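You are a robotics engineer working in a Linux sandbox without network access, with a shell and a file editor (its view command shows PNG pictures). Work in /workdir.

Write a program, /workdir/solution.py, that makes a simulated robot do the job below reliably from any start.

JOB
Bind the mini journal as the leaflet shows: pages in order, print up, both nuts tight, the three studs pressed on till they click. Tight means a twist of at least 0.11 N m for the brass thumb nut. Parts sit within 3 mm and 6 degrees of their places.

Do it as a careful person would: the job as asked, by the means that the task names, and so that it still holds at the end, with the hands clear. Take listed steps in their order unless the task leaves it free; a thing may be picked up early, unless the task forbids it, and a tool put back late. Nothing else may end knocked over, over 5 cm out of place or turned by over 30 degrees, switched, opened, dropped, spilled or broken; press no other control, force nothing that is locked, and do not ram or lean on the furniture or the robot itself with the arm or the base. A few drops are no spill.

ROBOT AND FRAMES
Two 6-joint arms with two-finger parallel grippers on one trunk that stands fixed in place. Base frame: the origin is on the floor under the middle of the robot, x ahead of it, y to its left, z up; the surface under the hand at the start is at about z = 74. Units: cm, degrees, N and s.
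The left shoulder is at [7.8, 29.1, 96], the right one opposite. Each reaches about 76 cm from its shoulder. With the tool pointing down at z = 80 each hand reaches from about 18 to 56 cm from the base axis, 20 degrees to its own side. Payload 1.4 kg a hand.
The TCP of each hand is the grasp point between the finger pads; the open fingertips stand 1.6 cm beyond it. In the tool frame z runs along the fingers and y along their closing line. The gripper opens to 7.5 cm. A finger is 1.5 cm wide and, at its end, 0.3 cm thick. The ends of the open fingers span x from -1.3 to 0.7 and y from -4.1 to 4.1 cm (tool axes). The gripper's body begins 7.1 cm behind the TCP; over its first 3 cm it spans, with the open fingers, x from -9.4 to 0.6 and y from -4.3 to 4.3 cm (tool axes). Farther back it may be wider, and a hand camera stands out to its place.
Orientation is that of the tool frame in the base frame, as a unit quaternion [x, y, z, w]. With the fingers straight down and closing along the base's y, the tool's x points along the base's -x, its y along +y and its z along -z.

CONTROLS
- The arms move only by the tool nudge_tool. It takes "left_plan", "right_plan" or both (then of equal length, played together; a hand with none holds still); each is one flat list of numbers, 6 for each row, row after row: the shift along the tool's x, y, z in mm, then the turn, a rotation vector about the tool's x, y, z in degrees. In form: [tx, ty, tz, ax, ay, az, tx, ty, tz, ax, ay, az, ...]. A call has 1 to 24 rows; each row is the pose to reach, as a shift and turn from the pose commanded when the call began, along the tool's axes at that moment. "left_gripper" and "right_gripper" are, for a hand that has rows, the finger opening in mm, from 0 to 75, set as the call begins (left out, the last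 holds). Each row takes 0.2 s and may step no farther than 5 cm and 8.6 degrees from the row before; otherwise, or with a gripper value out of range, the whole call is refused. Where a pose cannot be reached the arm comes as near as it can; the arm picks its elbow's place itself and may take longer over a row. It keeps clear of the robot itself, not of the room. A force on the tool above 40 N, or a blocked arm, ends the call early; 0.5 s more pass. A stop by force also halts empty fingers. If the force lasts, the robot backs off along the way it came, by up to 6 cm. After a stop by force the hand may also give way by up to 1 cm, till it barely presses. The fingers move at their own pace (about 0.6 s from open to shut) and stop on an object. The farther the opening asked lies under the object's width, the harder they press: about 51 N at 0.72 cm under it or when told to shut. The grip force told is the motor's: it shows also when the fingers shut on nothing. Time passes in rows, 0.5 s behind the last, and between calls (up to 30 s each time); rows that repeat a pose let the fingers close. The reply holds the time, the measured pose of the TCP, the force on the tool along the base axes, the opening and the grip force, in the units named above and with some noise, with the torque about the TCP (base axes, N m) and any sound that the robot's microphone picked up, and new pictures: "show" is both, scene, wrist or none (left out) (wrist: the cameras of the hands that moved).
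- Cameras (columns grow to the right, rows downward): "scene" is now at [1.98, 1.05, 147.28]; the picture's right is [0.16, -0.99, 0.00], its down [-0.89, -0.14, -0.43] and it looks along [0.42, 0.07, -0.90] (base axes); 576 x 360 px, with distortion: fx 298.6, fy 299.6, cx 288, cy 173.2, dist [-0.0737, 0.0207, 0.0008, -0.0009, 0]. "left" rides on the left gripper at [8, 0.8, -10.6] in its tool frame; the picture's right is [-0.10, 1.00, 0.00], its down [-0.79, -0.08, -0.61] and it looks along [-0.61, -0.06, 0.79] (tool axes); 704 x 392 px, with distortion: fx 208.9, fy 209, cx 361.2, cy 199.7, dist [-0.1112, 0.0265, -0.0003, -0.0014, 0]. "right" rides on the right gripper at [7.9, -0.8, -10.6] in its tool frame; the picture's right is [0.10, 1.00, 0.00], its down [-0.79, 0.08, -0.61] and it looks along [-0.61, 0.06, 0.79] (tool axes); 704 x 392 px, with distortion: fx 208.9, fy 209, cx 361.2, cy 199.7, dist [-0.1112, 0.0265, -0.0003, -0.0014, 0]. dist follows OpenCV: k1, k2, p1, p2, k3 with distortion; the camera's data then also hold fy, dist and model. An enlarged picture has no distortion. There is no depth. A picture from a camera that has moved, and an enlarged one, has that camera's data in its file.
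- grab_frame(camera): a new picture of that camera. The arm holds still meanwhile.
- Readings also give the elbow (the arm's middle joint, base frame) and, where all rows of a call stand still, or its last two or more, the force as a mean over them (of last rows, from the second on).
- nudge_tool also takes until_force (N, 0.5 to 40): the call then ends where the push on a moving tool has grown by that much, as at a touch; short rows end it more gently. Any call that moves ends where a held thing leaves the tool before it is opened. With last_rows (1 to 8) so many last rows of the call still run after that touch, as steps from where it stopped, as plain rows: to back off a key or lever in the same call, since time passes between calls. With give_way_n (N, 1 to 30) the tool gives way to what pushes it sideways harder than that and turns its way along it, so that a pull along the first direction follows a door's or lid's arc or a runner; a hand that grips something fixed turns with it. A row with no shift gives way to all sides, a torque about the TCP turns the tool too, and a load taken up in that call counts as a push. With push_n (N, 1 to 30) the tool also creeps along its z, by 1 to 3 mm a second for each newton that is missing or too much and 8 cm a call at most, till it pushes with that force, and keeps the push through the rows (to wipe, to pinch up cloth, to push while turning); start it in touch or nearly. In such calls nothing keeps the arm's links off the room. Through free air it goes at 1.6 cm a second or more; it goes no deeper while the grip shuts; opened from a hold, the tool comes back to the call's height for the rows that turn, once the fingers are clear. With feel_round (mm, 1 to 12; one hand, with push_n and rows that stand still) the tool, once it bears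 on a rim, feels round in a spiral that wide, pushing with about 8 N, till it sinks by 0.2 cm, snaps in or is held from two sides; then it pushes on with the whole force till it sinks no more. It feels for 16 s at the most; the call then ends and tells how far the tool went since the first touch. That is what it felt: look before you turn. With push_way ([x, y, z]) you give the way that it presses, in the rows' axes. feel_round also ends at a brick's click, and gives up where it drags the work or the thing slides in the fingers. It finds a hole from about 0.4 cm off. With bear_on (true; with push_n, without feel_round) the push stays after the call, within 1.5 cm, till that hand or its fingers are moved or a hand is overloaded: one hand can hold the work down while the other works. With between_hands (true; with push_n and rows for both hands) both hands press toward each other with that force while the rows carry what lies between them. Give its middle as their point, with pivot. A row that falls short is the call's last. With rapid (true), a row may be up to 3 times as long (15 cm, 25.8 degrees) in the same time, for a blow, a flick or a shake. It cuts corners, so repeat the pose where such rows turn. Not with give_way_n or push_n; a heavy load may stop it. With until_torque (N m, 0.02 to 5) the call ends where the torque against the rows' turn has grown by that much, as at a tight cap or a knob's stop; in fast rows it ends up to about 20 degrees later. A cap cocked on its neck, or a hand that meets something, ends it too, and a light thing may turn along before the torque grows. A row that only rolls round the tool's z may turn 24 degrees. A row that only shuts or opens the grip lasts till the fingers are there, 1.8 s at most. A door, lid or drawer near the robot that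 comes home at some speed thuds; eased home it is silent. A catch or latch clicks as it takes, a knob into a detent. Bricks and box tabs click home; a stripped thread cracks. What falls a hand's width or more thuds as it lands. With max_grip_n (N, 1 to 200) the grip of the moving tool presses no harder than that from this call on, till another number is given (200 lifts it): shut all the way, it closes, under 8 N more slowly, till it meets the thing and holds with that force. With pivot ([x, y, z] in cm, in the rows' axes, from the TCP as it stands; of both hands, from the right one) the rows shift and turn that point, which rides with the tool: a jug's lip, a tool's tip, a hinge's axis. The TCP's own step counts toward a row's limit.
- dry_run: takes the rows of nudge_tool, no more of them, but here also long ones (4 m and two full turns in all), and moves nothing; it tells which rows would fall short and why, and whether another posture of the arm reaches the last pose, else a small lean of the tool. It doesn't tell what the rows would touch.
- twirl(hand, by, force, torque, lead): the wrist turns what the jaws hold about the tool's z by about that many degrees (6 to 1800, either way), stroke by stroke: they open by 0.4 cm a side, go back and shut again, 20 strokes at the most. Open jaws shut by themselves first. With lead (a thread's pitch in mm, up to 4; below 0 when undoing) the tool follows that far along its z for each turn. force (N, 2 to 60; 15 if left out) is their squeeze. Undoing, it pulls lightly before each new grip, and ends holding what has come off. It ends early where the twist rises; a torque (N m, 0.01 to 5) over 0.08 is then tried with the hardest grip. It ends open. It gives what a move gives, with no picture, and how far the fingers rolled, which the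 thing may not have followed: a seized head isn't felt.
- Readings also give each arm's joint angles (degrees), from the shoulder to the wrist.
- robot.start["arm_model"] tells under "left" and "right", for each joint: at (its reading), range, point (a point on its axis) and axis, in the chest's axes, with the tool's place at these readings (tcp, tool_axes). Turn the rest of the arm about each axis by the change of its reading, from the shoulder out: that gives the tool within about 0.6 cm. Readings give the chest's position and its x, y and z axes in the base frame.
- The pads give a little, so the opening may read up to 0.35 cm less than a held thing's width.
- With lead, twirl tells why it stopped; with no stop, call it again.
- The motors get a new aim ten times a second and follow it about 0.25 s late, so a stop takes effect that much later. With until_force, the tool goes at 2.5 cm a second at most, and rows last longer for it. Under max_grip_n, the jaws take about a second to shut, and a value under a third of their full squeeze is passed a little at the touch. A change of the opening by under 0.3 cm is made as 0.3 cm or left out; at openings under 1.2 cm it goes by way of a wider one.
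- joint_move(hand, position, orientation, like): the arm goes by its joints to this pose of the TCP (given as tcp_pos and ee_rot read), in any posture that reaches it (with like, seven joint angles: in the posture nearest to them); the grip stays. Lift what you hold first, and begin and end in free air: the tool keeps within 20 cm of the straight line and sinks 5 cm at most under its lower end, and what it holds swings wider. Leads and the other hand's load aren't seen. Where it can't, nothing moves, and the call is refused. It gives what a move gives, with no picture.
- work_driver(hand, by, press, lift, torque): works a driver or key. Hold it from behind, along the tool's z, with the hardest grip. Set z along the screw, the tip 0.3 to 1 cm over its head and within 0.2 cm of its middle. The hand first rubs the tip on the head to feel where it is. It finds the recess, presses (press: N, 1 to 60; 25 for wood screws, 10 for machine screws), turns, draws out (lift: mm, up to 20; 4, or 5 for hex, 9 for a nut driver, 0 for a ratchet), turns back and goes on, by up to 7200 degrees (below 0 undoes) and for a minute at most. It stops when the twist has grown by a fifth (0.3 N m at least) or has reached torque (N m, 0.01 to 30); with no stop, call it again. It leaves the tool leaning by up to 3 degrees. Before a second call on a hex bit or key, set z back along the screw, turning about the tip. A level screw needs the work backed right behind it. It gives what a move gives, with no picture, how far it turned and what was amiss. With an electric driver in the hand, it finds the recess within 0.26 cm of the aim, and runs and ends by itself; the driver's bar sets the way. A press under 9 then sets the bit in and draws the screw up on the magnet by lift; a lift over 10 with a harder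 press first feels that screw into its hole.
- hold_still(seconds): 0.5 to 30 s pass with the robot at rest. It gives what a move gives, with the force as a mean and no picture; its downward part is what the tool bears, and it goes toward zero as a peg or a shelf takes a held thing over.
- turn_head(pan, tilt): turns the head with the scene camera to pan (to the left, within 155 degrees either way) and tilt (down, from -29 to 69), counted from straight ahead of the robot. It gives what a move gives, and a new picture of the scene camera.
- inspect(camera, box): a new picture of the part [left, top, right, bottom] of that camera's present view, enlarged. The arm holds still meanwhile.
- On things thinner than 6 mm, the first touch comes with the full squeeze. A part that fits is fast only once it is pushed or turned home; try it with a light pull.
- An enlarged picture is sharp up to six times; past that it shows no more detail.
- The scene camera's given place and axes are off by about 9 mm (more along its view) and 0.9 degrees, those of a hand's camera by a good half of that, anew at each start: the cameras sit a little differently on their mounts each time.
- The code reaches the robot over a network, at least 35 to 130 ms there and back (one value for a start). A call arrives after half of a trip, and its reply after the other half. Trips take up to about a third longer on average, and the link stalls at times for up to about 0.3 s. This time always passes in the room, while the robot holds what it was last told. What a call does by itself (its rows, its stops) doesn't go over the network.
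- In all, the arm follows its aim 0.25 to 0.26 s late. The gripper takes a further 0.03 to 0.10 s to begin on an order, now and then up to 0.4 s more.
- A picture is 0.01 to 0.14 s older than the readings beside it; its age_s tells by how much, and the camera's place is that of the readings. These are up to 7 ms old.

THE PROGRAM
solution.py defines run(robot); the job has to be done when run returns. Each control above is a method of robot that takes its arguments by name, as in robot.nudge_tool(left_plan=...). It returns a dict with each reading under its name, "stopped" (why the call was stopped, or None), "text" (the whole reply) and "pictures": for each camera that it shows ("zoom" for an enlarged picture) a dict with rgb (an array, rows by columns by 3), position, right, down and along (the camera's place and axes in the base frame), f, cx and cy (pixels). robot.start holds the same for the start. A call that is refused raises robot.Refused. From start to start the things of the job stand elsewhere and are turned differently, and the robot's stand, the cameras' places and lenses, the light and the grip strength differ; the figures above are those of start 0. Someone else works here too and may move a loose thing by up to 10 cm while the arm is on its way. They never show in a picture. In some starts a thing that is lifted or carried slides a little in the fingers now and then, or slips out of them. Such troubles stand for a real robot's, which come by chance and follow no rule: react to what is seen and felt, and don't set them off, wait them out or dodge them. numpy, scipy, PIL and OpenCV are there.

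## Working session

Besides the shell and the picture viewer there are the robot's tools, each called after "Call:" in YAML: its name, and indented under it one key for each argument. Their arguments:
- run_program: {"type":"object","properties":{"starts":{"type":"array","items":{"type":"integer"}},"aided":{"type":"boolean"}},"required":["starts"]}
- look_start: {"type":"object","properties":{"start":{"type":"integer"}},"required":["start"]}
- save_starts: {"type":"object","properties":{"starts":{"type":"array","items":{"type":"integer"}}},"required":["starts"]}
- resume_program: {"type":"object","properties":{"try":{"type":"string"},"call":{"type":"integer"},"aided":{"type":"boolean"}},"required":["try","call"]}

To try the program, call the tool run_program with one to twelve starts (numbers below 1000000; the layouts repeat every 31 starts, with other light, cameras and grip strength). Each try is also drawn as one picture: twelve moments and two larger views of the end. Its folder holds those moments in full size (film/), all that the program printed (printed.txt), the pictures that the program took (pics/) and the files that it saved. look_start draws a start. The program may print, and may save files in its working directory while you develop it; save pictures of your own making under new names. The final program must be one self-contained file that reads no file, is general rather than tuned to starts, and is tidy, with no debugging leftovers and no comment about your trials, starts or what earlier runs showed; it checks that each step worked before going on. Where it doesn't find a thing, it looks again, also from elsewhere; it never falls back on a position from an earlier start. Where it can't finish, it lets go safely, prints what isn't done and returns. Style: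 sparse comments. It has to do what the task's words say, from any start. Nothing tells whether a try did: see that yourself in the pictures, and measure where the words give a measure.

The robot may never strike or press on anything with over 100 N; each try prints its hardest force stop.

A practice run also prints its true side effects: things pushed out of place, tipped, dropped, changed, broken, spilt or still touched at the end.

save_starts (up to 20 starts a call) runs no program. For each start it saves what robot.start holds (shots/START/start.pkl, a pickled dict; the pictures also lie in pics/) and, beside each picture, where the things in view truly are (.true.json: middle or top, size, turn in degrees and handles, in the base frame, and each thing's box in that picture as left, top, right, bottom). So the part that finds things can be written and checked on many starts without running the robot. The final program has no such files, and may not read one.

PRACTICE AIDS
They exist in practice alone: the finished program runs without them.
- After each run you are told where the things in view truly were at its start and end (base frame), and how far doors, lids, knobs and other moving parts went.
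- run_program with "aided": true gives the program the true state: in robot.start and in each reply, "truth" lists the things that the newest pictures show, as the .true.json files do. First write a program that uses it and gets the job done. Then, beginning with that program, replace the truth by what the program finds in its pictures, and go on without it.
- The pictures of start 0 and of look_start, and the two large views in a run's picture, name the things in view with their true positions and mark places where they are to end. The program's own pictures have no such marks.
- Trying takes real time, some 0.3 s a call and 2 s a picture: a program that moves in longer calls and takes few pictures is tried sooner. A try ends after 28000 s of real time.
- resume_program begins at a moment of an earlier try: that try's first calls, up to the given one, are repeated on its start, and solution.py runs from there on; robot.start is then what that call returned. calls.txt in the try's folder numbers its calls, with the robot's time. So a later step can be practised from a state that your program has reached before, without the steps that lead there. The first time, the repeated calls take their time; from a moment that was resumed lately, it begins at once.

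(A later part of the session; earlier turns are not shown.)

```bash
cd /workdir; cat > tab2.py <<'E'
import json,glob,sys,pickle
import numpy as np
for s in range(36):
    T={}
    for c in ['scene','left','right']:
        for t in json.load(open(f'shots/{s}/pics/000_{c}.true.json'))['things']:
            T[(t['name'],tuple(t['centre']))]=t
    d=pickle.load(open(f'shots/{s}/start.pkl','rb'))
    ref=[t for t in T.values() if t['name']=='teal page']
    if ref: o=np.array(ref[0]['centre'][:2])+[7.5,-14]; yaw=ref[0]['yaw']
    else:
        ref=[t for t in T.values() if t['name']=='orange page']; o=np.array(ref[0]['centre'][:2])+[7.5,14]; yaw=ref[0]['yaw']
    out=f"{s:2d} o={o} yaw {yaw} z{ref[0]['centre'][2]} L{d['left_tcp_pos']} R{d['right_tcp_pos']} head{d['head pan, tilt']}\n     "
    for k in sorted(T):
        t=T[k]
        if 'stud' in t['name'] or 'nut' in t['name']:
            out+=f" {t['name'].split()[0]}({t['centre'][0]-o[0]:.1f},{t['centre'][1]-o[1]:.1f},{t['centre'][2]},t{t['tilt']})"
    print(out)
E
python3 tab2.py
```

```text
 0 o=[37.5  8.5] yaw -90.0 z75.8 L[28.65, 17.09, 103.01] R[26.3, -6.86, 99.23] head[9.0, 64.6]
      blue(-14.0,-39.7,74.4,t0) brass(-8.6,-8.6,75.6,t0) brass(16.0,5.4,74.8,t90) green(-12.2,-7.9,75.3,t0) red(-15.9,-3.8,74.9,t82)
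 1 o=[42.5  8.5] yaw -90.0 z75.8 L[30.14, 14.43, 99.25] R[31.59, -11.1, 99.22] head[16.3, 62.6]
      blue(-15.9,-26.1,74.4,t0) brass(5.9,-8.1,75.6,t0) brass(14.2,-0.7,75.6,t0) red(-11.0,-6.9,75.3,t0)
 2 o=[42.5  8.5] yaw -90.0 z75.8 L[28.98, 16.5, 99.26] R[26.61, -6.83, 99.23] head[15.6, 61.4]
      blue(2.7,-37.9,75.3,t0) brass(16.8,-3.5,74.7,t0) brass(17.0,-15.6,74.7,t0) green(-16.2,5.7,74.4,t0) red(16.7,6.3,74.4,t0)
 3 o=[37.5 -6.5] yaw -90.0 z75.8 L[27.39, -0.4, 99.4] R[29.79, -29.73, 99.2] head[2.3, 64.4]
      blue(3.6,-34.6,75.3,t0) brass(-12.6,7.0,75.6,t0) brass(17.4,-23.7,74.7,t0) red(-16.7,-8.0,74.4,t0)
 4 o=[37.5 -6.5] yaw -90.0 z75.8 L[26.92, 0.22, 99.27] R[28.23, -27.55, 99.17] head[-6.4, 64.9]
      blue(-10.1,-38.9,74.4,t0) brass(2.1,7.4,75.6,t0) brass(11.5,-1.8,75.6,t0) green(-2.1,-8.2,75.3,t0) red(-16.4,-1.9,74.4,t0)
 5 o=[37.5  3.5] yaw -90.0 z75.8 L[31.05, 11.88, 99.27] R[29.72, -14.62, 102.01] head[8.4, 63.4]
      blue(-17.3,-32.9,74.4,t0) brass(-16.1,-9.0,74.7,t0) brass(14.2,-1.9,75.6,t0) green(-12.6,-1.4,75.3,t0) red(10.8,5.9,75.3,t0)
 6 o=[47.5 -1.5] yaw -90.0 z75.8 L[27.1, 4.19, 99.32] R[28.74, -16.93, 99.18] head[-3.1, 58.7]
      brass(-13.1,6.9,75.6,t0) brass(5.0,-8.6,75.6,t0) green(-9.0,-7.2,75.3,t0) red(17.0,-14.2,74.4,t0)
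 7 o=[47.5 13.5] yaw -90.0 z75.8 L[31.8, 23.52, 101.74] R[28.77, -42.5, 98.92] head[4.4, 58.8]
      blue(-10.4,-37.4,75.3,t0) brass(14.1,6.6,75.6,t0) brass(16.7,0.8,74.7,t0) green(9.5,-3.1,75.3,t0) red(-7.0,-8.5,75.3,t0)
 8 o=[52.5  8.5] yaw -90.0 z75.8 L[30.08, 14.14, 99.29] R[27.04, -45.16, 99.03] head[25.5, 48.7]
      blue(-9.1,-36.8,75.3,t0) brass(-11.5,-6.6,75.6,t0) green(-16.5,0.6,74.4,t180) red(0.3,-8.1,75.3,t0)
 9 o=[47.5  3.5] yaw -90.0 z75.8 L[31.27, 12.42, 99.22] R[28.96, -16.65, 99.21] head[10.8, 60.2]
      blue(-12.1,-28.1,75.3,t0) brass(-11.7,6.4,75.6,t0) brass(13.7,-6.3,75.6,t0) green(-8.7,-8.2,75.3,t0) red(-16.2,-7.3,74.4,t0)
10 o=[42.5  8.5] yaw -90.0 z75.8 L[29.15, 16.14, 99.23] R[26.51, -45.53, 98.77] head[15.7, 63.6]
      blue(-0.4,-39.1,74.4,t0) brass(-8.5,-8.9,75.6,t0) brass(18.0,-15.4,74.7,t180) green(-16.5,-6.2,74.4,t0) red(15.9,-3.2,74.9,t90)
11 o=[42.5  8.5] yaw -90.0 z75.8 L[29.46, 15.75, 99.17] R[31.16, -12.24, 99.21] head[12.4, 62.4]
      blue(-4.0,-32.2,75.3,t0) brass(3.7,-7.6,75.6,t0) brass(11.7,3.7,75.6,t0) green(-16.5,-14.8,74.4,t0) red(-10.3,-7.1,75.3,t0)
12 o=[47.5 -6.5] yaw -90.0 z75.8 L[27.33, 1.94, 99.37] R[29.7, -30.91, 99.21] head[2.7, 63.6]
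      blue(-2.3,-30.8,75.3,t0) brass(-13.8,-7.9,75.6,t0) green(-16.3,-13.8,74.4,t0) red(0.9,-7.5,75.3,t0)
13 o=[37.5 -1.5] yaw -90.0 z75.8 L[27.37, 2.57, 99.35] R[34.5, -24.76, 99.23] head[-2.8, 64.1]
      blue(-14.3,-32.2,75.3,t0) brass(-12.7,6.6,75.6,t0) brass(17.0,-14.6,74.7,t0) green(10.0,1.7,75.3,t0) red(-16.0,-6.8,74.4,t0)
14 o=[42.5 13.5] yaw -90.0 z75.8 L[29.4, 15.89, 102.58] R[26.34, -7.34, 99.21] head[19.2, 61.1]
      brass(-12.2,7.5,75.6,t0) brass(17.3,-4.1,74.7,t0) green(16.3,-11.2,74.4,t0) red(-16.2,-2.8,74.4,t0)
15 o=[47.5  8.5] yaw -90.0 z75.8 L[31.01, 12.0, 99.27] R[26.27, -7.4, 102.34] head[7.9, 60.8]
      blue(-15.9,-29.1,74.4,t0) brass(1.9,-7.7,75.6,t0) brass(8.9,-7.8,75.6,t0) red(10.8,2.1,75.3,t0)
16 o=[42.5 -1.5] yaw -90.0 z75.8 L[26.73, 6.24, 99.26] R[32.97, -21.93, 99.17] head[8.5, 63.0]
      blue(-16.9,-24.5,74.4,t0) brass(4.2,-8.0,75.6,t0) brass(14.4,-7.7,75.6,t0) green(-4.2,7.3,75.3,t0) red(-16.5,-10.8,74.4,t0)
17 o=[42.5  8.5] yaw -90.0 z75.8 L[28.5, 17.85, 99.18] R[27.14, -45.0, 101.26] head[16.5, 51.8]
      brass(12.2,-1.0,75.6,t0) brass(16.2,-7.5,74.8,t90) green(-9.6,-4.8,75.3,t0) red(-12.4,6.4,75.3,t0)
18 o=[37.5  8.5] yaw -90.0 z75.8 L[26.09, 8.41, 99.23] R[25.88, -8.69, 99.33] head[6.3, 64.7]
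      blue(-3.6,-36.6,75.3,t0) brass(5.8,-8.7,75.6,t0) brass(17.0,-2.2,74.7,t0) green(-16.3,-14.5,74.4,t0) red(-12.9,-6.8,75.3,t0)
19 o=[42.5 -6.5] yaw -90.0 z75.8 L[30.54, 38.04, 99.07] R[28.77, -26.91, 99.2] head[-7.0, 60.6]
      blue(13.4,-35.9,75.3,t0) brass(9.8,-4.3,75.6,t0) brass(16.7,-19.5,74.7,t0) green(-13.8,-5.6,75.3,t0) red(-12.3,-1.4,75.3,t0)
20 o=[42.5 13.5] yaw -90.0 z75.8 L[29.21, 16.03, 99.22] R[26.64, -6.31, 99.21] head[21.6, 62.5]
      blue(-16.5,-22.9,74.4,t0) brass(-10.5,2.7,75.6,t0) brass(0.5,-7.9,75.6,t0) green(-10.4,-8.3,75.3,t0) red(11.4,1.2,75.3,t0)
21 o=[47.5 13.5] yaw -90.0 z75.8 L[32.04, 23.44, 99.18] R[25.12, -9.79, 101.61] head[28.9, 53.8]
      blue(-13.2,-32.3,75.3,t0) brass(-13.6,-8.7,75.6,t0) brass(-1.3,-7.6,75.6,t0) green(10.2,-8.5,75.3,t0) red(-16.2,-16.1,74.4,t0)
22 o=[37.5  8.5] yaw -90.0 z75.8 L[29.69, 15.12, 99.26] R[25.78, -8.75, 99.24] head[17.0, 63.7]
      blue(2.3,-35.0,75.3,t0) brass(0.1,-8.0,75.6,t0) brass(17.4,-0.8,74.7,t0) green(-4.6,-7.7,75.3,t0) red(10.9,-3.9,75.3,t0)
23 o=[47.5 -1.5] yaw -90.0 z75.8 L[26.85, 5.81, 102.12] R[33.89, -27.99, 99.22] head[-11.2, 60.6]
      blue(-15.5,-36.4,74.7,t84) brass(-9.8,2.9,75.6,t0) brass(-5.6,-7.5,75.6,t0) green(4.4,-7.5,75.3,t0) red(11.2,-7.2,75.3,t0)
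24 o=[42.5  8.5] yaw -90.0 z75.8 L[29.51, 16.01, 101.34] R[31.66, -11.18, 99.25] head[17.0, 59.7]
      brass(-14.9,6.8,75.6,t0) green(-16.1,-1.4,74.4,t0) red(-12.0,-5.4,75.3,t0)
25 o=[52.5  8.5] yaw -90.0 z75.8 L[26.15, 46.84, 98.95] R[30.67, -12.87, 99.21] head[14.2, 60.1]
      blue(-0.8,-35.2,75.3,t0) brass(-16.6,-9.4,74.8,t90) brass(16.8,-8.2,74.7,t0) green(-4.4,-7.5,75.3,t0) red(-16.2,-16.3,74.4,t0)
26 o=[42.5 13.5] yaw -90.0 z75.8 L[30.63, 25.22, 102.88] R[26.46, -6.26, 99.23] head[7.1, 59.5]
      brass(9.7,6.2,75.6,t0) brass(14.8,-3.9,75.6,t0) green(-16.6,-2.9,74.4,t0) red(-16.3,-13.1,74.4,t0)
27 o=[37.5  3.5] yaw -90.0 z75.8 L[26.19, 8.24, 99.22] R[33.26, -21.27, 99.21] head[6.6, 63.9]
      blue(-16.1,-32.7,74.4,t0) brass(16.0,-9.5,74.8,t90) brass(17.0,-20.2,74.7,t0) green(-16.2,-18.6,74.4,t0) red(-3.7,-8.3,75.3,t0)
28 o=[37.5  8.5] yaw -90.0 z75.8 L[30.67, 12.86, 99.34] R[26.16, -8.38, 99.26] head[9.1, 64.7]
      blue(-14.9,-31.9,75.3,t0) brass(-14.5,-1.7,75.6,t0) brass(9.8,0.0,75.6,t0) green(14.0,-8.2,75.3,t0) red(-12.4,6.3,75.3,t0)
29 o=[37.5  3.5] yaw -90.0 z75.8 L[31.35, 11.15, 99.3] R[31.15, -11.75, 99.22] head[15.8, 63.3]
      blue(-5.1,-30.6,75.3,t0) brass(0.2,-7.9,75.6,t0) brass(14.6,4.8,75.6,t0) green(9.2,7.5,75.3,t0) red(5.2,-8.4,75.3,t0)
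30 o=[47.5 -6.5] yaw -90.0 z75.8 L[30.13, 39.57, 99.1] R[29.99, -25.48, 99.2] head[-20.5, 57.4]
      blue(-11.9,-39.7,74.4,t180) brass(-5.8,-7.5,75.6,t0) brass(16.0,-10.3,74.7,t0) green(-11.6,-4.9,75.3,t0) red(14.4,0.6,75.3,t0)
31 o=[37.5  8.5] yaw -90.0 z75.8 L[30.52, 13.27, 99.27] R[26.4, -7.33, 99.18] head[8.2, 54.3]
      blue(-14.0,-39.8,74.4,t0) brass(-8.6,-8.6,75.6,t0) brass(16.1,5.4,74.8,t90) green(-12.2,-7.9,75.3,t0) red(-15.9,-3.8,74.9,t82)
32 o=[42.5  8.5] yaw -90.0 z75.8 L[31.0, 12.4, 99.26] R[30.98, -12.31, 99.25] head[8.4, 61.7]
      blue(-15.9,-26.1,74.4,t0) brass(5.9,-8.1,75.6,t0) brass(14.2,-0.7,75.6,t0) red(-11.0,-6.9,75.3,t0)
33 o=[42.5  8.5] yaw -90.0 z75.8 L[30.66, 13.73, 99.22] R[31.1, -12.07, 99.28] head[17.4, 61.6]
      blue(2.7,-37.9,75.3,t0) brass(16.8,-3.5,74.7,t0) brass(17.0,-15.6,74.7,t0) green(-16.2,5.7,74.4,t0) red(16.7,6.3,74.4,t0)
34 o=[37.5 -6.5] yaw -90.0 z75.8 L[27.31, 2.36, 99.37] R[31.66, -34.8, 99.19] head[-6.4, 54.8]
      blue(3.6,-34.6,75.3,t0) brass(-12.6,7.0,75.6,t0) brass(17.4,-23.7,74.7,t0) red(-16.7,-8.0,74.4,t0)
35 o=[37.5 -6.5] yaw -90.0 z75.8 L[26.86, 0.63, 99.41] R[31.04, -24.36, 99.21] head[-4.1, 60.2]
      blue(-10.1,-38.9,74.4,t0) brass(2.1,7.4,75.6,t0) brass(11.5,-1.8,75.6,t0) green(-2.1,-8.2,75.3,t0) red(-16.4,-1.9,74.4,t0)
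```

```bash
cd /workdir; cat > solution.py <<'E'
import numpy as np
from scipy.spatial.transform import Rotation as Rot
def run(robot):
    s=robot.start
    r=robot.turn_head(pan=10,tilt=50)
    print(r['text'])
    print(r.keys())
    for b in ([200,20,400,145],[200,20,300,85],[300,20,400,85]):
        pass
    r=robot.inspect(camera='scene',box=[192,40,384,160])
    print(r['text'])
    for b in ([200,40,296,100],[280,40,376,100],[200,85,296,145],[280,85,376,145],[200,120,296,180],[280,120,376,180]):
        r=robot.inspect(camera='scene',box=b)
    print({k:(v if k!='rgb' else v.shape) for k,v in r['pictures']['zoom'].items()})
E
```

```text
(no output)
```

Call:
run_program:
  starts: [7]

```text
start 7: the program ran to its end; ended at 2 s after 8 calls; force stops 0; side effects: none; picture: runs/004_start7/film.png
truly, at the start (base frame, cm): red page middle [40.0, 36.5, 75.8], turned -90.0 degrees; yellow page middle [55.0, -0.4, 75.8], turned -90.0 degrees; blue page middle [55.0, 45.5, 75.8], turned -90.0 degrees; brown page middle [40.0, -9.4, 75.8], turned -90.0 degrees; pink page middle [55.0, 27.5, 75.8], turned -90.0 degrees; green page middle [40.0, 45.6, 75.8], turned -90.0 degrees; orange page middle [40.0, -0.5, 75.8], turned -90.0 degrees; purple page middle [55.0, 36.6, 75.8], turned -90.0 degrees; teal page middle [40.0, 27.5, 75.8], turned -90.0 degrees; rose-printed cover middle [55.0, -9.5, 76.0], turned -90.0 degrees; dark spine strip middle [55.0, -18.0, 75.8], turned -90.0 degrees; red cover stud middle [40.5, 5.0, 75.3], turned -23.0 degrees; green cover stud middle [57.0, 10.4, 75.3], turned -23.0 degrees; blue cover stud middle [37.1, -23.9, 75.3], turned -8.0 degrees; brass thumb nut middle [64.2, 14.3, 74.7], turned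 -5.0 degrees; brass thumb nut middle [61.6, 20.1, 75.6], turned -139.0 degrees
truly, at the end (base frame, cm): red page middle [40.0, 36.5, 75.8], turned -90.0 degrees; yellow page middle [55.0, -0.4, 75.8], turned -90.0 degrees; blue page middle [55.0, 45.5, 75.8], turned -90.0 degrees; brown page middle [40.0, -9.4, 75.8], turned -90.0 degrees; pink page middle [55.0, 27.5, 75.8], turned -90.0 degrees; green page middle [40.0, 45.6, 75.8], turned -90.0 degrees; orange page middle [40.0, -0.5, 75.8], turned -90.0 degrees; purple page middle [55.0, 36.6, 75.8], turned -90.0 degrees; teal page middle [40.0, 27.5, 75.8], turned -90.0 degrees; rose-printed cover middle [55.0, -9.5, 76.0], turned -90.0 degrees; dark spine strip middle [55.0, -18.0, 75.8], turned -90.0 degrees; red cover stud middle [40.5, 5.0, 75.3], turned -23.0 degrees; green cover stud middle [57.0, 10.4, 75.3], turned -23.0 degrees; blue cover stud middle [37.1, -23.9, 75.3], turned -8.0 degrees; brass thumb nut middle [64.2, 14.3, 74.7], turned -5.0 degrees; brass thumb nut middle [61.6, 20.1, 75.6], turned -139.0 degrees
time_s: 1.2
left_tcp_pos: [31.81, 23.53, 101.74]
left_ee_rot: [0.0, 1.0, 0.002, 0.003]
left_contact_force: [-0.3, -0.5, -0.4]
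left_moment: [0.0, -0.02, -0.02]
left_grip_width: 7.51
left_finger_force: 0.0
left_joint angles: [12.2, 8.4, 0.0, 87.0, 84.4, 90.3, 12.2]
left_elbow: [11.71, 28.8, 122.11]
right_tcp_pos: [28.76, -42.51, 98.92]
right_ee_rot: [0.003, 1.0, -0.008, -0.002]
right_contact_force: [0.1, 0.1, -0.3]
right_moment: [-0.01, 0.02, 0.0]
right_grip_width: 7.51
right_finger_force: 0.1
right_joint angles: [-24.3, 5.7, 0.0, 96.5, 77.6, 90.9, -23.9]
right_elbow: [10.18, -31.91, 122.29]
chest position: [-0.0, -0.0, 96.0]
chest axes: [[1.0, 0.0, 0.0], [0.0, 1.0, 0.0], [0.0, 0.0, 1.0]]
head pan, tilt: [9.9, 50.0]
dict_keys(['stopped', 'text', 'time_s', 'left_tcp_pos', 'left_ee_rot', 'left_contact_force', 'left_moment', 'left_grip_width', 'left_finger_force', 'left_joint angles', 'left_elbow', 'right_tcp_pos', 'right_ee_rot', 'right_contact_force', 'right_moment', 'right_grip_width', 'right_finger_force', 'right_joint angles', 'right_elbow', 'chest position', 'chest axes', 'head pan, tilt', 'pictures'])
2.89 times; it has an f, cx and cy of its own
{'position': array([  3.8 ,   1.47, 149.24]), 'right': array([ 0.1722, -0.9851,  0.    ]), 'down': array([-0.7541, -0.1318, -0.6434]), 'along': array([ 0.6337,  0.1108, -0.7656]), 'f': 1519.4, 'cx': 47.8, 'cy': 318.1, 'age_s': 0.043, 'rgb': (358, 576, 3)}
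```

```bash
cd /workdir; ls -R runs/004_start7; cat runs/004_start7/calls.txt
```

```text
runs/004_start7:
calls.txt
film
film.png
pics
printed.txt
solution.py

runs/004_start7/film:
00_0s.png
01_0s.png
02_0s.png
03_1s.png
04_1s.png
05_1s.png
06_1s.png
07_1s.png
08_1s.png
09_2s.png
10_2s.png
11_2s.png

runs/004_start7/pics:
000_left.json
000_left.png
000_right.json
000_right.png
000_scene.json
000_scene.png
001_scene.json
001_scene.png
002_zoom.json
002_zoom.png
003_zoom.json
003_zoom.png
004_zoom.json
004_zoom.png
005_zoom.json
005_zoom.png
006_zoom.json
006_zoom.png
007_zoom.json
007_zoom.png
008_zoom.json
008_zoom.png
1 1.2 s turn_head
2 1.3 s inspect
3 1.4 s inspect
4 1.6 s inspect
5 1.7 s inspect
6 1.8 s inspect
7 1.9 s inspect
8 2.0 s inspect
```

View /workdir/runs/004_start7/film.png

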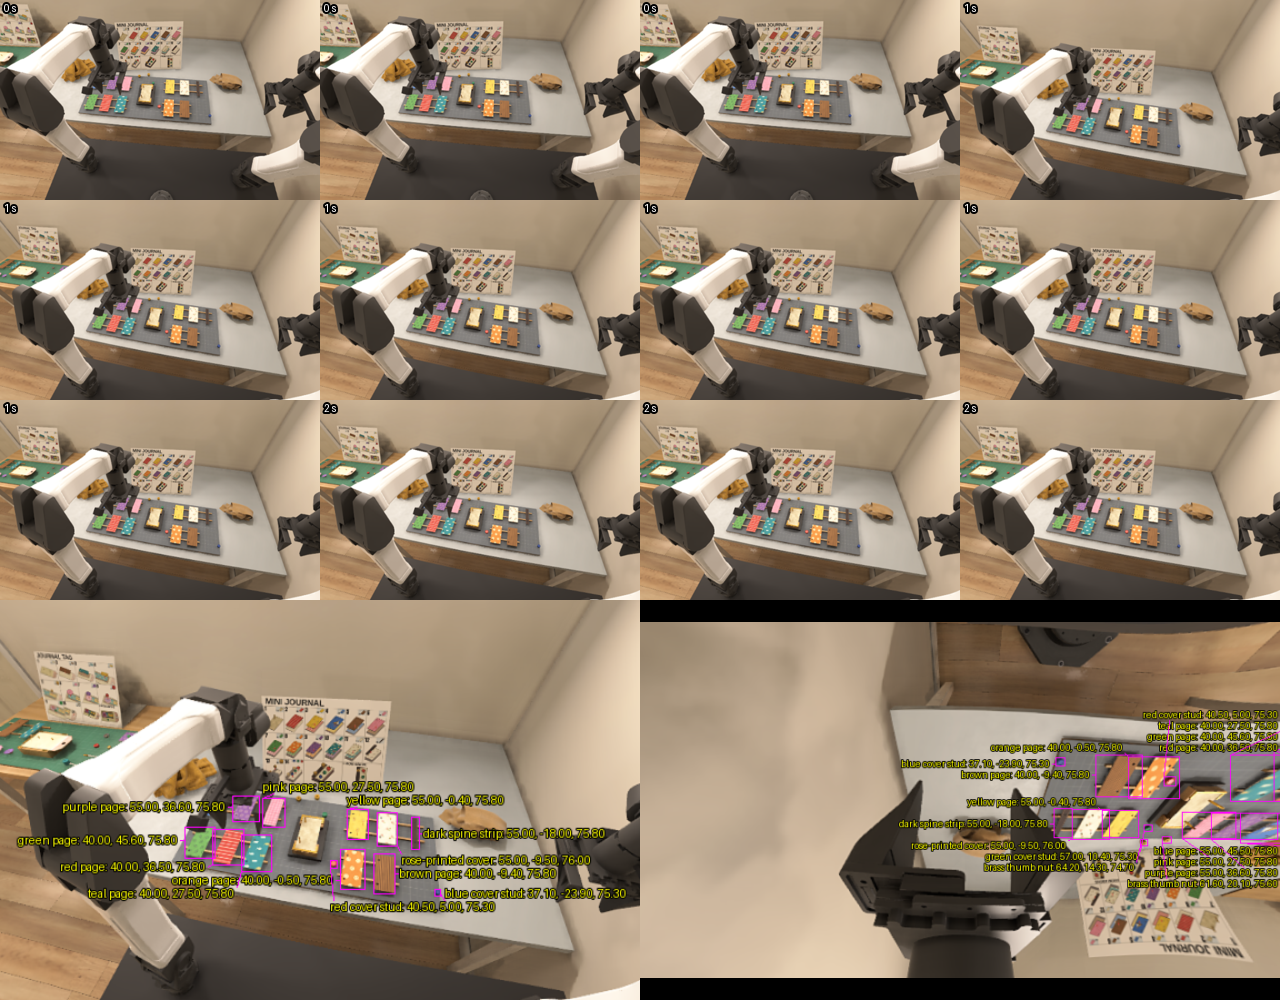

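```bash
cd /workdir; cat > solution.py <<'E'
import numpy as np
def run(robot):
    r=robot.turn_head(pan=10,tilt=50)
    for b in ([230,82,360,172],[232,92,296,132],[290,92,354,132],[232,130,296,170],[285,130,349,170],[246,186,310,236],[300,180,390,240]):
        r=robot.inspect(camera='scene',box=b)
        print(r['text'])
E
```

```text
(no output)
```

Call:
run_program:
  starts: [7]

```text
start 7: the program ran to its end; ended at 2 s after 8 calls; force stops 0; side effects: none; picture: runs/005_start7/film.png
truly, at the start (base frame, cm): red page middle [40.0, 36.5, 75.8], turned -90.0 degrees; yellow page middle [55.0, -0.4, 75.8], turned -90.0 degrees; blue page middle [55.0, 45.5, 75.8], turned -90.0 degrees; brown page middle [40.0, -9.4, 75.8], turned -90.0 degrees; pink page middle [55.0, 27.5, 75.8], turned -90.0 degrees; green page middle [40.0, 45.6, 75.8], turned -90.0 degrees; orange page middle [40.0, -0.5, 75.8], turned -90.0 degrees; purple page middle [55.0, 36.6, 75.8], turned -90.0 degrees; teal page middle [40.0, 27.5, 75.8], turned -90.0 degrees; rose-printed cover middle [55.0, -9.5, 76.0], turned -90.0 degrees; dark spine strip middle [55.0, -18.0, 75.8], turned -90.0 degrees; red cover stud middle [40.5, 5.0, 75.3], turned -23.0 degrees; green cover stud middle [57.0, 10.4, 75.3], turned -23.0 degrees; blue cover stud middle [37.1, -23.9, 75.3], turned -8.0 degrees; brass thumb nut middle [64.2, 14.3, 74.7], turned -5.0 degrees; brass thumb nut middle [61.6, 20.1, 75.6], turned -139.0 degrees
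truly, at the end (base frame, cm): red page middle [40.0, 36.5, 75.8], turned -90.0 degrees; yellow page middle [55.0, -0.4, 75.8], turned -90.0 degrees; blue page middle [55.0, 45.5, 75.8], turned -90.0 degrees; brown page middle [40.0, -9.4, 75.8], turned -90.0 degrees; pink page middle [55.0, 27.5, 75.8], turned -90.0 degrees; green page middle [40.0, 45.6, 75.8], turned -90.0 degrees; orange page middle [40.0, -0.5, 75.8], turned -90.0 degrees; purple page middle [55.0, 36.6, 75.8], turned -90.0 degrees; teal page middle [40.0, 27.5, 75.8], turned -90.0 degrees; rose-printed cover middle [55.0, -9.5, 76.0], turned -90.0 degrees; dark spine strip middle [55.0, -18.0, 75.8], turned -90.0 degrees; red cover stud middle [40.5, 5.0, 75.3], turned -23.0 degrees; green cover stud middle [57.0, 10.4, 75.3], turned -23.0 degrees; blue cover stud middle [37.1, -23.9, 75.3], turned -8.0 degrees; brass thumb nut middle [64.2, 14.3, 74.7], turned -5.0 degrees; brass thumb nut middle [61.6, 20.1, 75.6], turned -139.0 degrees
3.93 times; it has an f, cx and cy of its own
8.79 times; it has an f, cx and cy of its own
8.75 times; it has an f, cx and cy of its own
8.95 times; it has an f, cx and cy of its own
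8.93 times; it has an f, cx and cy of its own
7.15 times; it has an f, cx and cy of its own
5.89 times; it has an f, cx and cy of its own
```

```bash
cd /workdir; python3 -c "
from PIL import Image
import numpy as np
P=lambda i:Image.open(f'runs/005_start7/pics/{i:03d}_zoom.png').convert('RGB')
W=Image.new('RGB',(1152,720))
for k,i in enumerate([3,4,5,6]): W.paste(P(i),((k%2)*576,(k//2)*360))
W.save('pics/leaf.png')
W=Image.new('RGB',(1152,720))
for k,i in enumerate([2,7,8]): W.paste(P(i),((k%2)*576,(k//2)*360))
W.save('pics/leaf2.png')
"
```

```text
(no output)
```

View /workdir/pics/leaf.png

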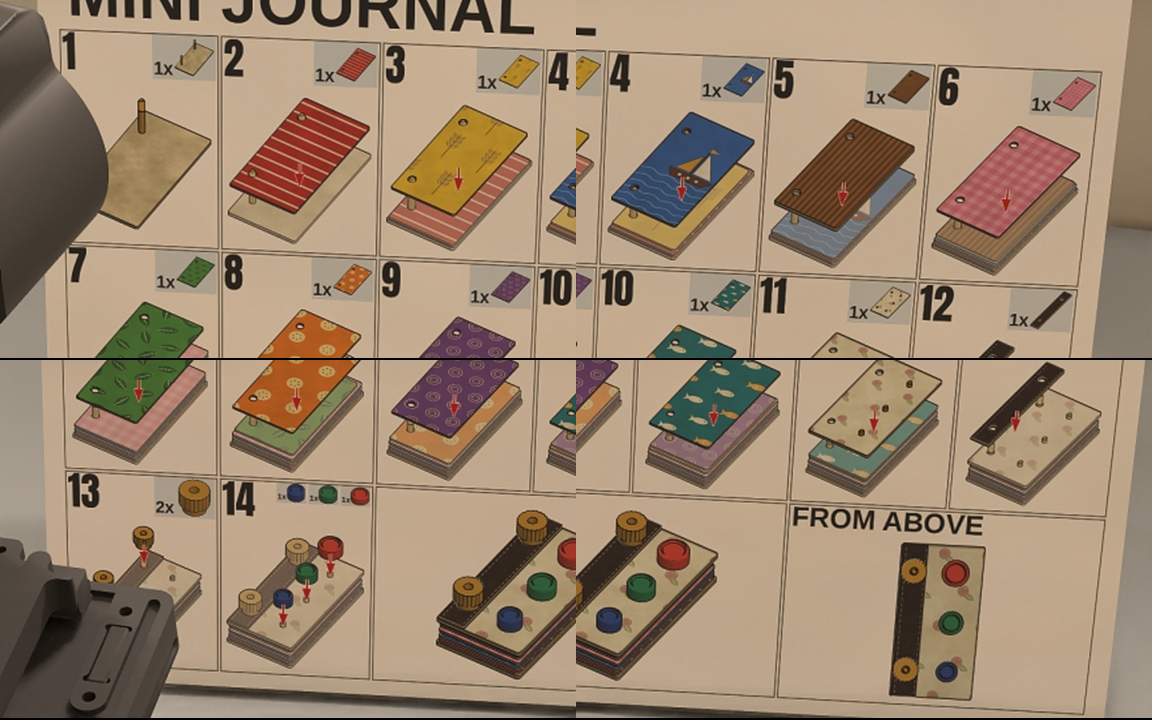

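View /workdir/pics/leaf2.png

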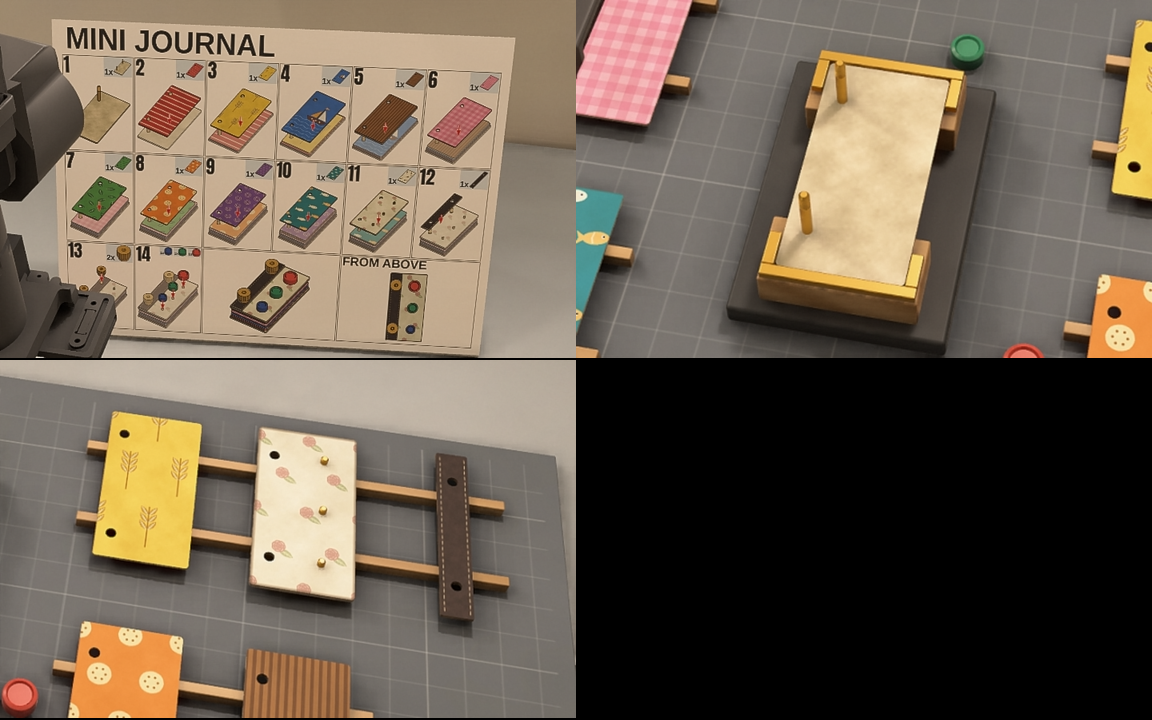

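```bash
cd /workdir
cat > lib0.py <<'E'
import numpy as np, pickle, time
from scipy.spatial.transform import Rotation as Rot
DOWN=np.array([[-1.,0,0],[0,1,0],[0,0,-1]])
class Bot:
    def __init__(s,robot):
        s.r=robot; s.last=robot.start; s.log=[]
        s.cmd={h:s.read(h) for h in('left','right')}
    def read(s,h):
        return np.array(s.last[h+'_tcp_pos'],float),Rot.from_quat(s.last[h+'_ee_rot']).as_matrix()
    def call(s,name,**k):
        r=getattr(s.r,name)(**k)
        if 'left_tcp_pos' in r: s.last=r
        s.log.append((name,k,{a:b for a,b in r.items()},{h:(c[0].copy(),c[1].copy()) for h,c in s.cmd.items()}))
        return r
    def rows(s,h,p,R,step=3.0,n=None):
        p0,R0=s.cmd[h]
        t=R0.T@(np.array(p,float)-p0); a=Rot.from_matrix(R0.T@R).as_rotvec(degrees=True)
        n=n or int(max(1,np.ceil(np.linalg.norm(t)/step),np.ceil(np.linalg.norm(a)/8)))
        return [list(t*10*k/n)+list(a*k/n) for k in range(1,n+1)]
    def go(s,h,p,R=DOWN,grip=None,step=3.0,hold=0,n=None,**k):
        rows=s.rows(h,p,R,step,n); rows+=[rows[-1]]*hold
        k[h+'_plan']=[float(v) for r in rows for v in r]
        if grip is not None: k[h+'_gripper']=grip
        s.cmd[h]=(np.array(p,float),R.copy())
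        r=s.call('nudge_tool',**k)
        q,Q=s.read(h)
        print(h,'cmd',np.round(p,2),'err',np.round(q-p,2),'rot',np.round(Rot.from_matrix(Q@R.T).as_rotvec(degrees=True),2),'F',r[h+'_contact_force'],'w',r[h+'_grip_width'],r[h+'_finger_force'],'t',r['time_s'],r['stopped'] or '')
        return r
    def save(s):
        pickle.dump(s.log,open('log.pkl','wb'))
E
cat lib0.py > solution.py; cat >> solution.py <<'E'
def run(robot):
    b=Bot(robot)
    o=np.array([42.5,8.5,0])
    b.go('right',[30,-28,99])
    r=b.go('left',o+[0,0,92],show='wrist')
    print(r['text'])
    b.go('left',o+[0,0,85],show='wrist')
    b.call('inspect',camera='left',box=[261,60,461,260])
    b.call('inspect',camera='left',box=[330,110,447,175])
    b.call('inspect',camera='left',box=[330,170,447,235])
    b.go('left',o+[4,0,85],show='wrist',grip=20)
    b.call('inspect',camera='left',box=[261,60,461,260])
    b.go('left',o+[0,0,85],show='wrist',grip=0)
    b.call('inspect',camera='left',box=[301,170,418,235])
    b.go('left',o+[-7.5,14,85],show='wrist',grip=75)
    b.go('left',o+[-7.5,14,79.5],show='wrist',grip=75)
    b.call('inspect',camera='left',box=[261,60,461,260])
    b.go('left',o+[-7.5,14,90])
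    b.go('right',o+[7.5,-23,85],show='wrist')
    b.call('inspect',camera='right',box=[261,60,461,260])
    b.go('right',o+[5.9,-8.1,85],show='wrist')
    b.go('right',o+[5.9,-8.1,80],show='wrist',grip=40)
    b.call('inspect',camera='right',box=[301,140,418,205])
    b.go('right',o+[-11,-6.9,86])
    b.go('right',o+[-11,-6.9,80],show='wrist',grip=40)
    b.call('inspect',camera='right',box=[301,140,418,205])
    b.save()
E
```

```text
(no output)
```

Call:
run_program:
  starts: [1]

```text
start 1: the program ran to its end; ended at 19 s after 22 calls; force stops 0; side effects: none; picture: runs/006_start1/film.png
truly, at the start (base frame, cm): red page middle [35.0, 31.5, 75.8], turned -90.0 degrees; yellow page middle [50.0, -5.4, 75.8], turned -90.0 degrees; blue page middle [50.0, 40.5, 75.8], turned -90.0 degrees; brown page middle [35.0, -14.5, 75.8], turned -90.0 degrees; pink page middle [50.0, 22.5, 75.8], turned -90.0 degrees; green page middle [35.0, 40.6, 75.8], turned -90.0 degrees; orange page middle [35.0, -5.5, 75.8], turned -90.0 degrees; purple page middle [50.0, 31.6, 75.8], turned -90.0 degrees; teal page middle [35.0, 22.5, 75.8], turned -90.0 degrees; rose-printed cover middle [50.0, -14.5, 76.0], turned -90.0 degrees; dark spine strip middle [50.0, -23.0, 75.8], turned -90.0 degrees; red cover stud middle [31.5, 1.6, 75.3], turned -139.0 degrees; blue cover stud middle [26.6, -17.6, 74.4], turned 2.0 degrees; brass thumb nut middle [48.4, 0.4, 75.6], turned 74.0 degrees; brass thumb nut middle [56.7, 7.8, 75.6], turned 33.0 degrees; journal back board middle [42.5, 8.5, 79.5], turned -90.0 degrees
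truly, at the end (base frame, cm): red page middle [35.0, 31.5, 75.8], turned -90.0 degrees; yellow page middle [50.0, -5.4, 75.8], turned -90.0 degrees; blue page middle [50.0, 40.5, 75.8], turned -90.0 degrees; brown page middle [35.0, -14.5, 75.8], turned -90.0 degrees; pink page middle [50.0, 22.5, 75.8], turned -90.0 degrees; green page middle [35.0, 40.6, 75.8], turned -90.0 degrees; orange page middle [35.0, -5.5, 75.8], turned -90.0 degrees; purple page middle [50.0, 31.6, 75.8], turned -90.0 degrees; teal page middle [35.0, 22.5, 75.8], turned -90.0 degrees; rose-printed cover middle [50.0, -14.5, 76.0], turned -90.0 degrees; dark spine strip middle [50.0, -23.0, 75.8], turned -90.0 degrees; red cover stud middle [31.5, 1.6, 75.3], turned -139.0 degrees; blue cover stud middle [26.6, -17.6, 74.4], turned 2.0 degrees; brass thumb nut middle [48.4, 0.4, 75.6], turned 74.0 degrees; brass thumb nut middle [56.7, 7.8, 75.6], turned 33.0 degrees; journal back board middle [42.5, 8.5, 79.5], turned -90.0 degrees
right cmd [ 30 -28  99] err [ 0.15 -0.03  0.17] rot [-0.46  0.    0.  ] F [-0.4, 0.2, 0.8] w 7.5 0.2 t 1.9 
left cmd [42.5  8.5 92. ] err [-0.09 -0.18  0.34] rot [-0.11 -0.69  0.11] F [-5.4, 1.2, -1.6] w 7.5 0.0 t 3.7 
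time_s: 3.7
left_tcp_pos: [42.41, 8.32, 92.34]
left_ee_rot: [-0.001, 1.0, -0.001, 0.006]
left_contact_force: [-5.4, 1.2, -1.6]
left_moment: [0.01, -0.05, 0.03]
left_grip_width: 7.5
left_finger_force: 0.0
left_joint angles: [28.0, 45.4, 0.0, 54.1, 79.9, 90.2, 28.2]
left_elbow: [24.37, 20.22, 114.51]
right_tcp_pos: [30.14, -28.04, 99.17]
right_ee_rot: [0.0, 1.0, -0.004, 0.0]
right_contact_force: [1.1, 1.2, 0.7]
right_moment: [-0.04, 0.01, -0.04]
right_grip_width: 7.5
right_finger_force: 0.1
right_joint angles: [4.2, 3.0, 0.0, 98.9, 78.1, 90.5, 4.2]
right_elbow: [9.4, -29.7, 122.4]
left joints allow a turn about the tool's z of: [150.0, -90.0]
chest position: [0.01, 0.0, 96.01]
chest axes: [[1.0, 0.0, 0.0], [0.0, 1.0, 0.0], [0.0, 0.0, 1.0]]
head pan, tilt: [16.3, 62.6]
left cmd [42.5  8.5 85. ] err [ 0.19 -0.22  0.73] rot [-0.23 -1.03  0.11] F [0.3, 0.1, 0.9] w 7.5 0.0 t 4.9 
left cmd [46.5  8.5 85. ] err [ 0.03 -0.08  0.43] rot [ 0.   -0.46  0.34] F [-4.7, 1.9, -0.3] w 2.0 0.0 t 6.1 
left cmd [42.5  8.5 85. ] err [ 0.18  0.23 -0.43] rot [ 0.34  0.23 -0.34] F [3.4, -1.6, -0.5] w 0.0 39.6 t 7.2 
left cmd [35.  22.5 85. ] err [ 0.02 -0.11 -0.26] rot [0.34 0.8  0.  ] F [2.0, -1.0, -0.5] w 7.5 0.1 t 9.0 
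left cmd [35.  22.5 79.5] err [ 0.17 -0.14  0.31] rot [ 0.23 -0.57  0.  ] F [1.0, -0.3, 0.7] w 7.5 0.0 t 10.0 
left cmd [35.  22.5 90. ] err [-0.2   0.15 -0.79] rot [0.46 1.03 0.11] F [1.4, -0.2, -1.1] w 7.5 0.0 t 11.5 
right cmd [ 50.  -14.5  85. ] err [ 0.13 -0.19  0.36] rot [-0.11 -0.34  0.23] F [-4.7, -2.6, -0.4] w 7.5 0.0 t 14.1 
right cmd [48.4  0.4 85. ] err [ 2.69 -9.2   0.  ] rot [ 1.72 -4.47  0.34] F [-2.8, -0.6, -0.3] w 7.5 0.1 t 15.2 
right cmd [48.4  0.4 80. ] err [  0.54 -10.06  -1.6 ] rot [-0.69  1.26  0.23] F [5.2, 2.6, -0.5] w 4.0 0.1 t 16.2 
right cmd [31.5  1.6 86. ] err [  1.03 -10.01  -0.48] rot [-0.23  0.23  0.11] F [2.2, 1.8, -0.9] w 4.0 0.0 t 18.1 
right cmd [31.5  1.6 80. ] err [ 1.22 -9.76  0.43] rot [ 0.57 -0.92  0.11] F [0.7, 0.3, 1.1] w 4.0 0.1 t 19.0
```

```bash
cd /workdir; d=$(ls -d runs/* | tail -1); cat $d/printed.txt; ls $d $d/pics | grep -v json
```

```text
right cmd [ 30 -28  99] err [ 0.15 -0.03  0.17] rot [-0.46  0.    0.  ] F [-0.4, 0.2, 0.8] w 7.5 0.2 t 1.9 
left cmd [42.5  8.5 92. ] err [-0.09 -0.18  0.34] rot [-0.11 -0.69  0.11] F [-5.4, 1.2, -1.6] w 7.5 0.0 t 3.7 
time_s: 3.7
left_tcp_pos: [42.41, 8.32, 92.34]
left_ee_rot: [-0.001, 1.0, -0.001, 0.006]
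left_contact_force: [-5.4, 1.2, -1.6]
left_moment: [0.01, -0.05, 0.03]
left_grip_width: 7.5
left_finger_force: 0.0
left_joint angles: [28.0, 45.4, 0.0, 54.1, 79.9, 90.2, 28.2]
left_elbow: [24.37, 20.22, 114.51]
right_tcp_pos: [30.14, -28.04, 99.17]
right_ee_rot: [0.0, 1.0, -0.004, 0.0]
right_contact_force: [1.1, 1.2, 0.7]
right_moment: [-0.04, 0.01, -0.04]
right_grip_width: 7.5
right_finger_force: 0.1
right_joint angles: [4.2, 3.0, 0.0, 98.9, 78.1, 90.5, 4.2]
right_elbow: [9.4, -29.7, 122.4]
left joints allow a turn about the tool's z of: [150.0, -90.0]
chest position: [0.01, 0.0, 96.01]
chest axes: [[1.0, 0.0, 0.0], [0.0, 1.0, 0.0], [0.0, 0.0, 1.0]]
head pan, tilt: [16.3, 62.6]
left cmd [42.5  8.5 85. ] err [ 0.19 -0.22  0.73] rot [-0.23 -1.03  0.11] F [0.3, 0.1, 0.9] w 7.5 0.0 t 4.9 
left cmd [46.5  8.5 85. ] err [ 0.03 -0.08  0.43] rot [ 0.   -0.46  0.34] F [-4.7, 1.9, -0.3] w 2.0 0.0 t 6.1 
left cmd [42.5  8.5 85. ] err [ 0.18  0.23 -0.43] rot [ 0.34  0.23 -0.34] F [3.4, -1.6, -0.5] w 0.0 39.6 t 7.2 
left cmd [35.  22.5 85. ] err [ 0.02 -0.11 -0.26] rot [0.34 0.8  0.  ] F [2.0, -1.0, -0.5] w 7.5 0.1 t 9.0 
left cmd [35.  22.5 79.5] err [ 0.17 -0.14  0.31] rot [ 0.23 -0.57  0.  ] F [1.0, -0.3, 0.7] w 7.5 0.0 t 10.0 
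left cmd [35.  22.5 90. ] err [-0.2   0.15 -0.79] rot [0.46 1.03 0.11] F [1.4, -0.2, -1.1] w 7.5 0.0 t 11.5 
right cmd [ 50.  -14.5  85. ] err [ 0.13 -0.19  0.36] rot [-0.11 -0.34  0.23] F [-4.7, -2.6, -0.4] w 7.5 0.0 t 14.1 
right cmd [48.4  0.4 85. ] err [ 2.69 -9.2   0.  ] rot [ 1.72 -4.47  0.34] F [-2.8, -0.6, -0.3] w 7.5 0.1 t 15.2 
right cmd [48.4  0.4 80. ] err [  0.54 -10.06  -1.6 ] rot [-0.69  1.26  0.23] F [5.2, 2.6, -0.5] w 4.0 0.1 t 16.2 
right cmd [31.5  1.6 86. ] err [  1.03 -10.01  -0.48] rot [-0.23  0.23  0.11] F [2.2, 1.8, -0.9] w 4.0 0.0 t 18.1 
right cmd [31.5  1.6 80. ] err [ 1.22 -9.76  0.43] rot [ 0.57 -0.92  0.11] F [0.7, 0.3, 1.1] w 4.0 0.1 t 19.0 
runs/006_start1:
calls.txt
film
film.png
log.pkl
pics
printed.txt
solution.py

runs/006_start1/pics:
000_left.png
000_right.png
000_scene.png
002_left.png
003_left.png
004_zoom.png
005_zoom.png
007_zoom.png
008_left.png
009_zoom.png
010_left.png
011_zoom.png
012_left.png
013_left.png
014_zoom.png
017_right.png
018_zoom.png
019_right.png
021_right.png
022_zoom.png
024_right.png
025_zoom.png
```

```bash
cd /workdir; cat > mont.py <<'E'
import sys
from PIL import Image
import glob
def mont(files,out,cols=2,scale=1.0):
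    ims=[Image.open(f).convert('RGB') for f in files]
    if scale!=1: ims=[i.resize((int(i.width*scale),int(i.height*scale)),Image.LANCZOS) for i in ims]
    w=max(i.width for i in ims);h=max(i.height for i in ims)
    W=Image.new('RGB',(w*cols,h*((len(ims)+cols-1)//cols)))
    for k,i in enumerate(ims): W.paste(i,((k%cols)*w,(k//cols)*h))
    W.save(out)
if __name__=='__main__':
    d=sys.argv[1]
    if d=='last': d=sorted(glob.glob('runs/*'))[-1]
    else: d=glob.glob(f'runs/{int(d):03d}_*')[0]
    cols=2;scale=1.0;fs=[]
    for a in sys.argv[2:]:
        if a.startswith('c'): cols=int(a[1:])
        elif a.startswith('s'): scale=float(a[1:])
        else: fs+=sorted(glob.glob(f'{d}/pics/{int(a):03d}_*.png'))
    mont(fs,'pics/m.png',cols,scale)
E
python3 mont.py 6 2 3 4 5 7 9; python3 -c "
import pickle
L=pickle.load(open('/workdir/runs/006_start1/log.pkl','rb'))
print(L[16][2]['text'])
for l in L:
  if l[0]=='inspect': print(l[1],l[2]['text'],{k:(v if k!='rgb' else v.shape) for k,v in l[2]['pictures']['zoom'].items() if k in('f','cx','cy','rgb')})
"
```

```text
time_s: 15.2
left_tcp_pos: [34.83, 22.64, 89.25]
left_ee_rot: [-0.001, 1.0, 0.004, -0.008]
left_contact_force: [0.2, -0.9, -0.8]
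left_moment: [0.01, -0.02, 0.02]
left_grip_width: 7.5
left_finger_force: 0.0
left_joint angles: [12.6, 18.7, 0.0, 103.1, 59.2, 90.3, 12.7]
left_elbow: [16.2, 27.71, 121.0]
right_tcp_pos: [51.09, -8.8, 85.0]
right_ee_rot: [-0.003, 0.999, 0.015, 0.039]
right_contact_force: [-2.8, -0.6, -0.3]
right_moment: [0.09, -0.17, 0.0]
right_grip_width: 7.5
right_finger_force: 0.1
right_joint angles: [23.3, 72.0, 0.0, 20.1, 83.1, 90.2, 22.9]
right_elbow: [30.9, -19.3, 104.21]
right hand out of reach, approached as far as the arm can: row 2 (row 2: joint 4 at its end (1 is at the shoulder); short by 0.9 cm and 0.0 degrees)
right joints allow a turn about the tool's z of: [90.0, -10.0]
chest position: [0.01, 0.0, 96.01]
chest axes: [[1.0, 0.0, 0.0], [0.0, 1.0, 0.0], [0.0, 0.0, 1.0]]
head pan, tilt: [16.3, 62.6]
{'camera': 'left', 'box': [261, 60, 461, 260]} 1.83 times; it has an f, cx and cy of its own {'f': 383.0, 'cx': 351.6, 'cy': 275.7, 'rgb': (390, 704, 3)}
{'camera': 'left', 'box': [330, 110, 447, 175]} 5.70 times; it has an f, cx and cy of its own {'f': 1190.4, 'cx': 187.6, 'cy': 531.6, 'rgb': (390, 704, 3)}
{'camera': 'left', 'box': [330, 170, 447, 235]} 5.87 times; it has an f, cx and cy of its own {'f': 1225.4, 'cx': 185.8, 'cy': 178.2, 'rgb': (390, 704, 3)}
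{'camera': 'left', 'box': [261, 60, 461, 260]} 1.83 times; it has an f, cx and cy of its own {'f': 383.0, 'cx': 351.6, 'cy': 275.7, 'rgb': (390, 704, 3)}
{'camera': 'left', 'box': [301, 170, 418, 235]} 5.94 times; it has an f, cx and cy of its own {'f': 1240.0, 'cx': 362.0, 'cy': 178.1, 'rgb': (390, 704, 3)}
{'camera': 'left', 'box': [261, 60, 461, 260]} 1.83 times; it has an f, cx and cy of its own {'f': 383.0, 'cx': 351.6, 'cy': 275.7, 'rgb': (390, 704, 3)}
{'camera': 'right', 'box': [261, 60, 461, 260]} 1.83 times; it has an f, cx and cy of its own {'f': 383.0, 'cx': 351.6, 'cy': 275.7, 'rgb': (390, 704, 3)}
{'camera': 'right', 'box': [301, 140, 418, 205]} 5.90 times; it has an f, cx and cy of its own {'f': 1232.6, 'cx': 361.5, 'cy': 358.7, 'rgb': (390, 704, 3)}
{'camera': 'right', 'box': [301, 140, 418, 205]} 5.90 times; it has an f, cx and cy of its own {'f': 1232.6, 'cx': 361.5, 'cy': 358.7, 'rgb': (390, 704, 3)}
```

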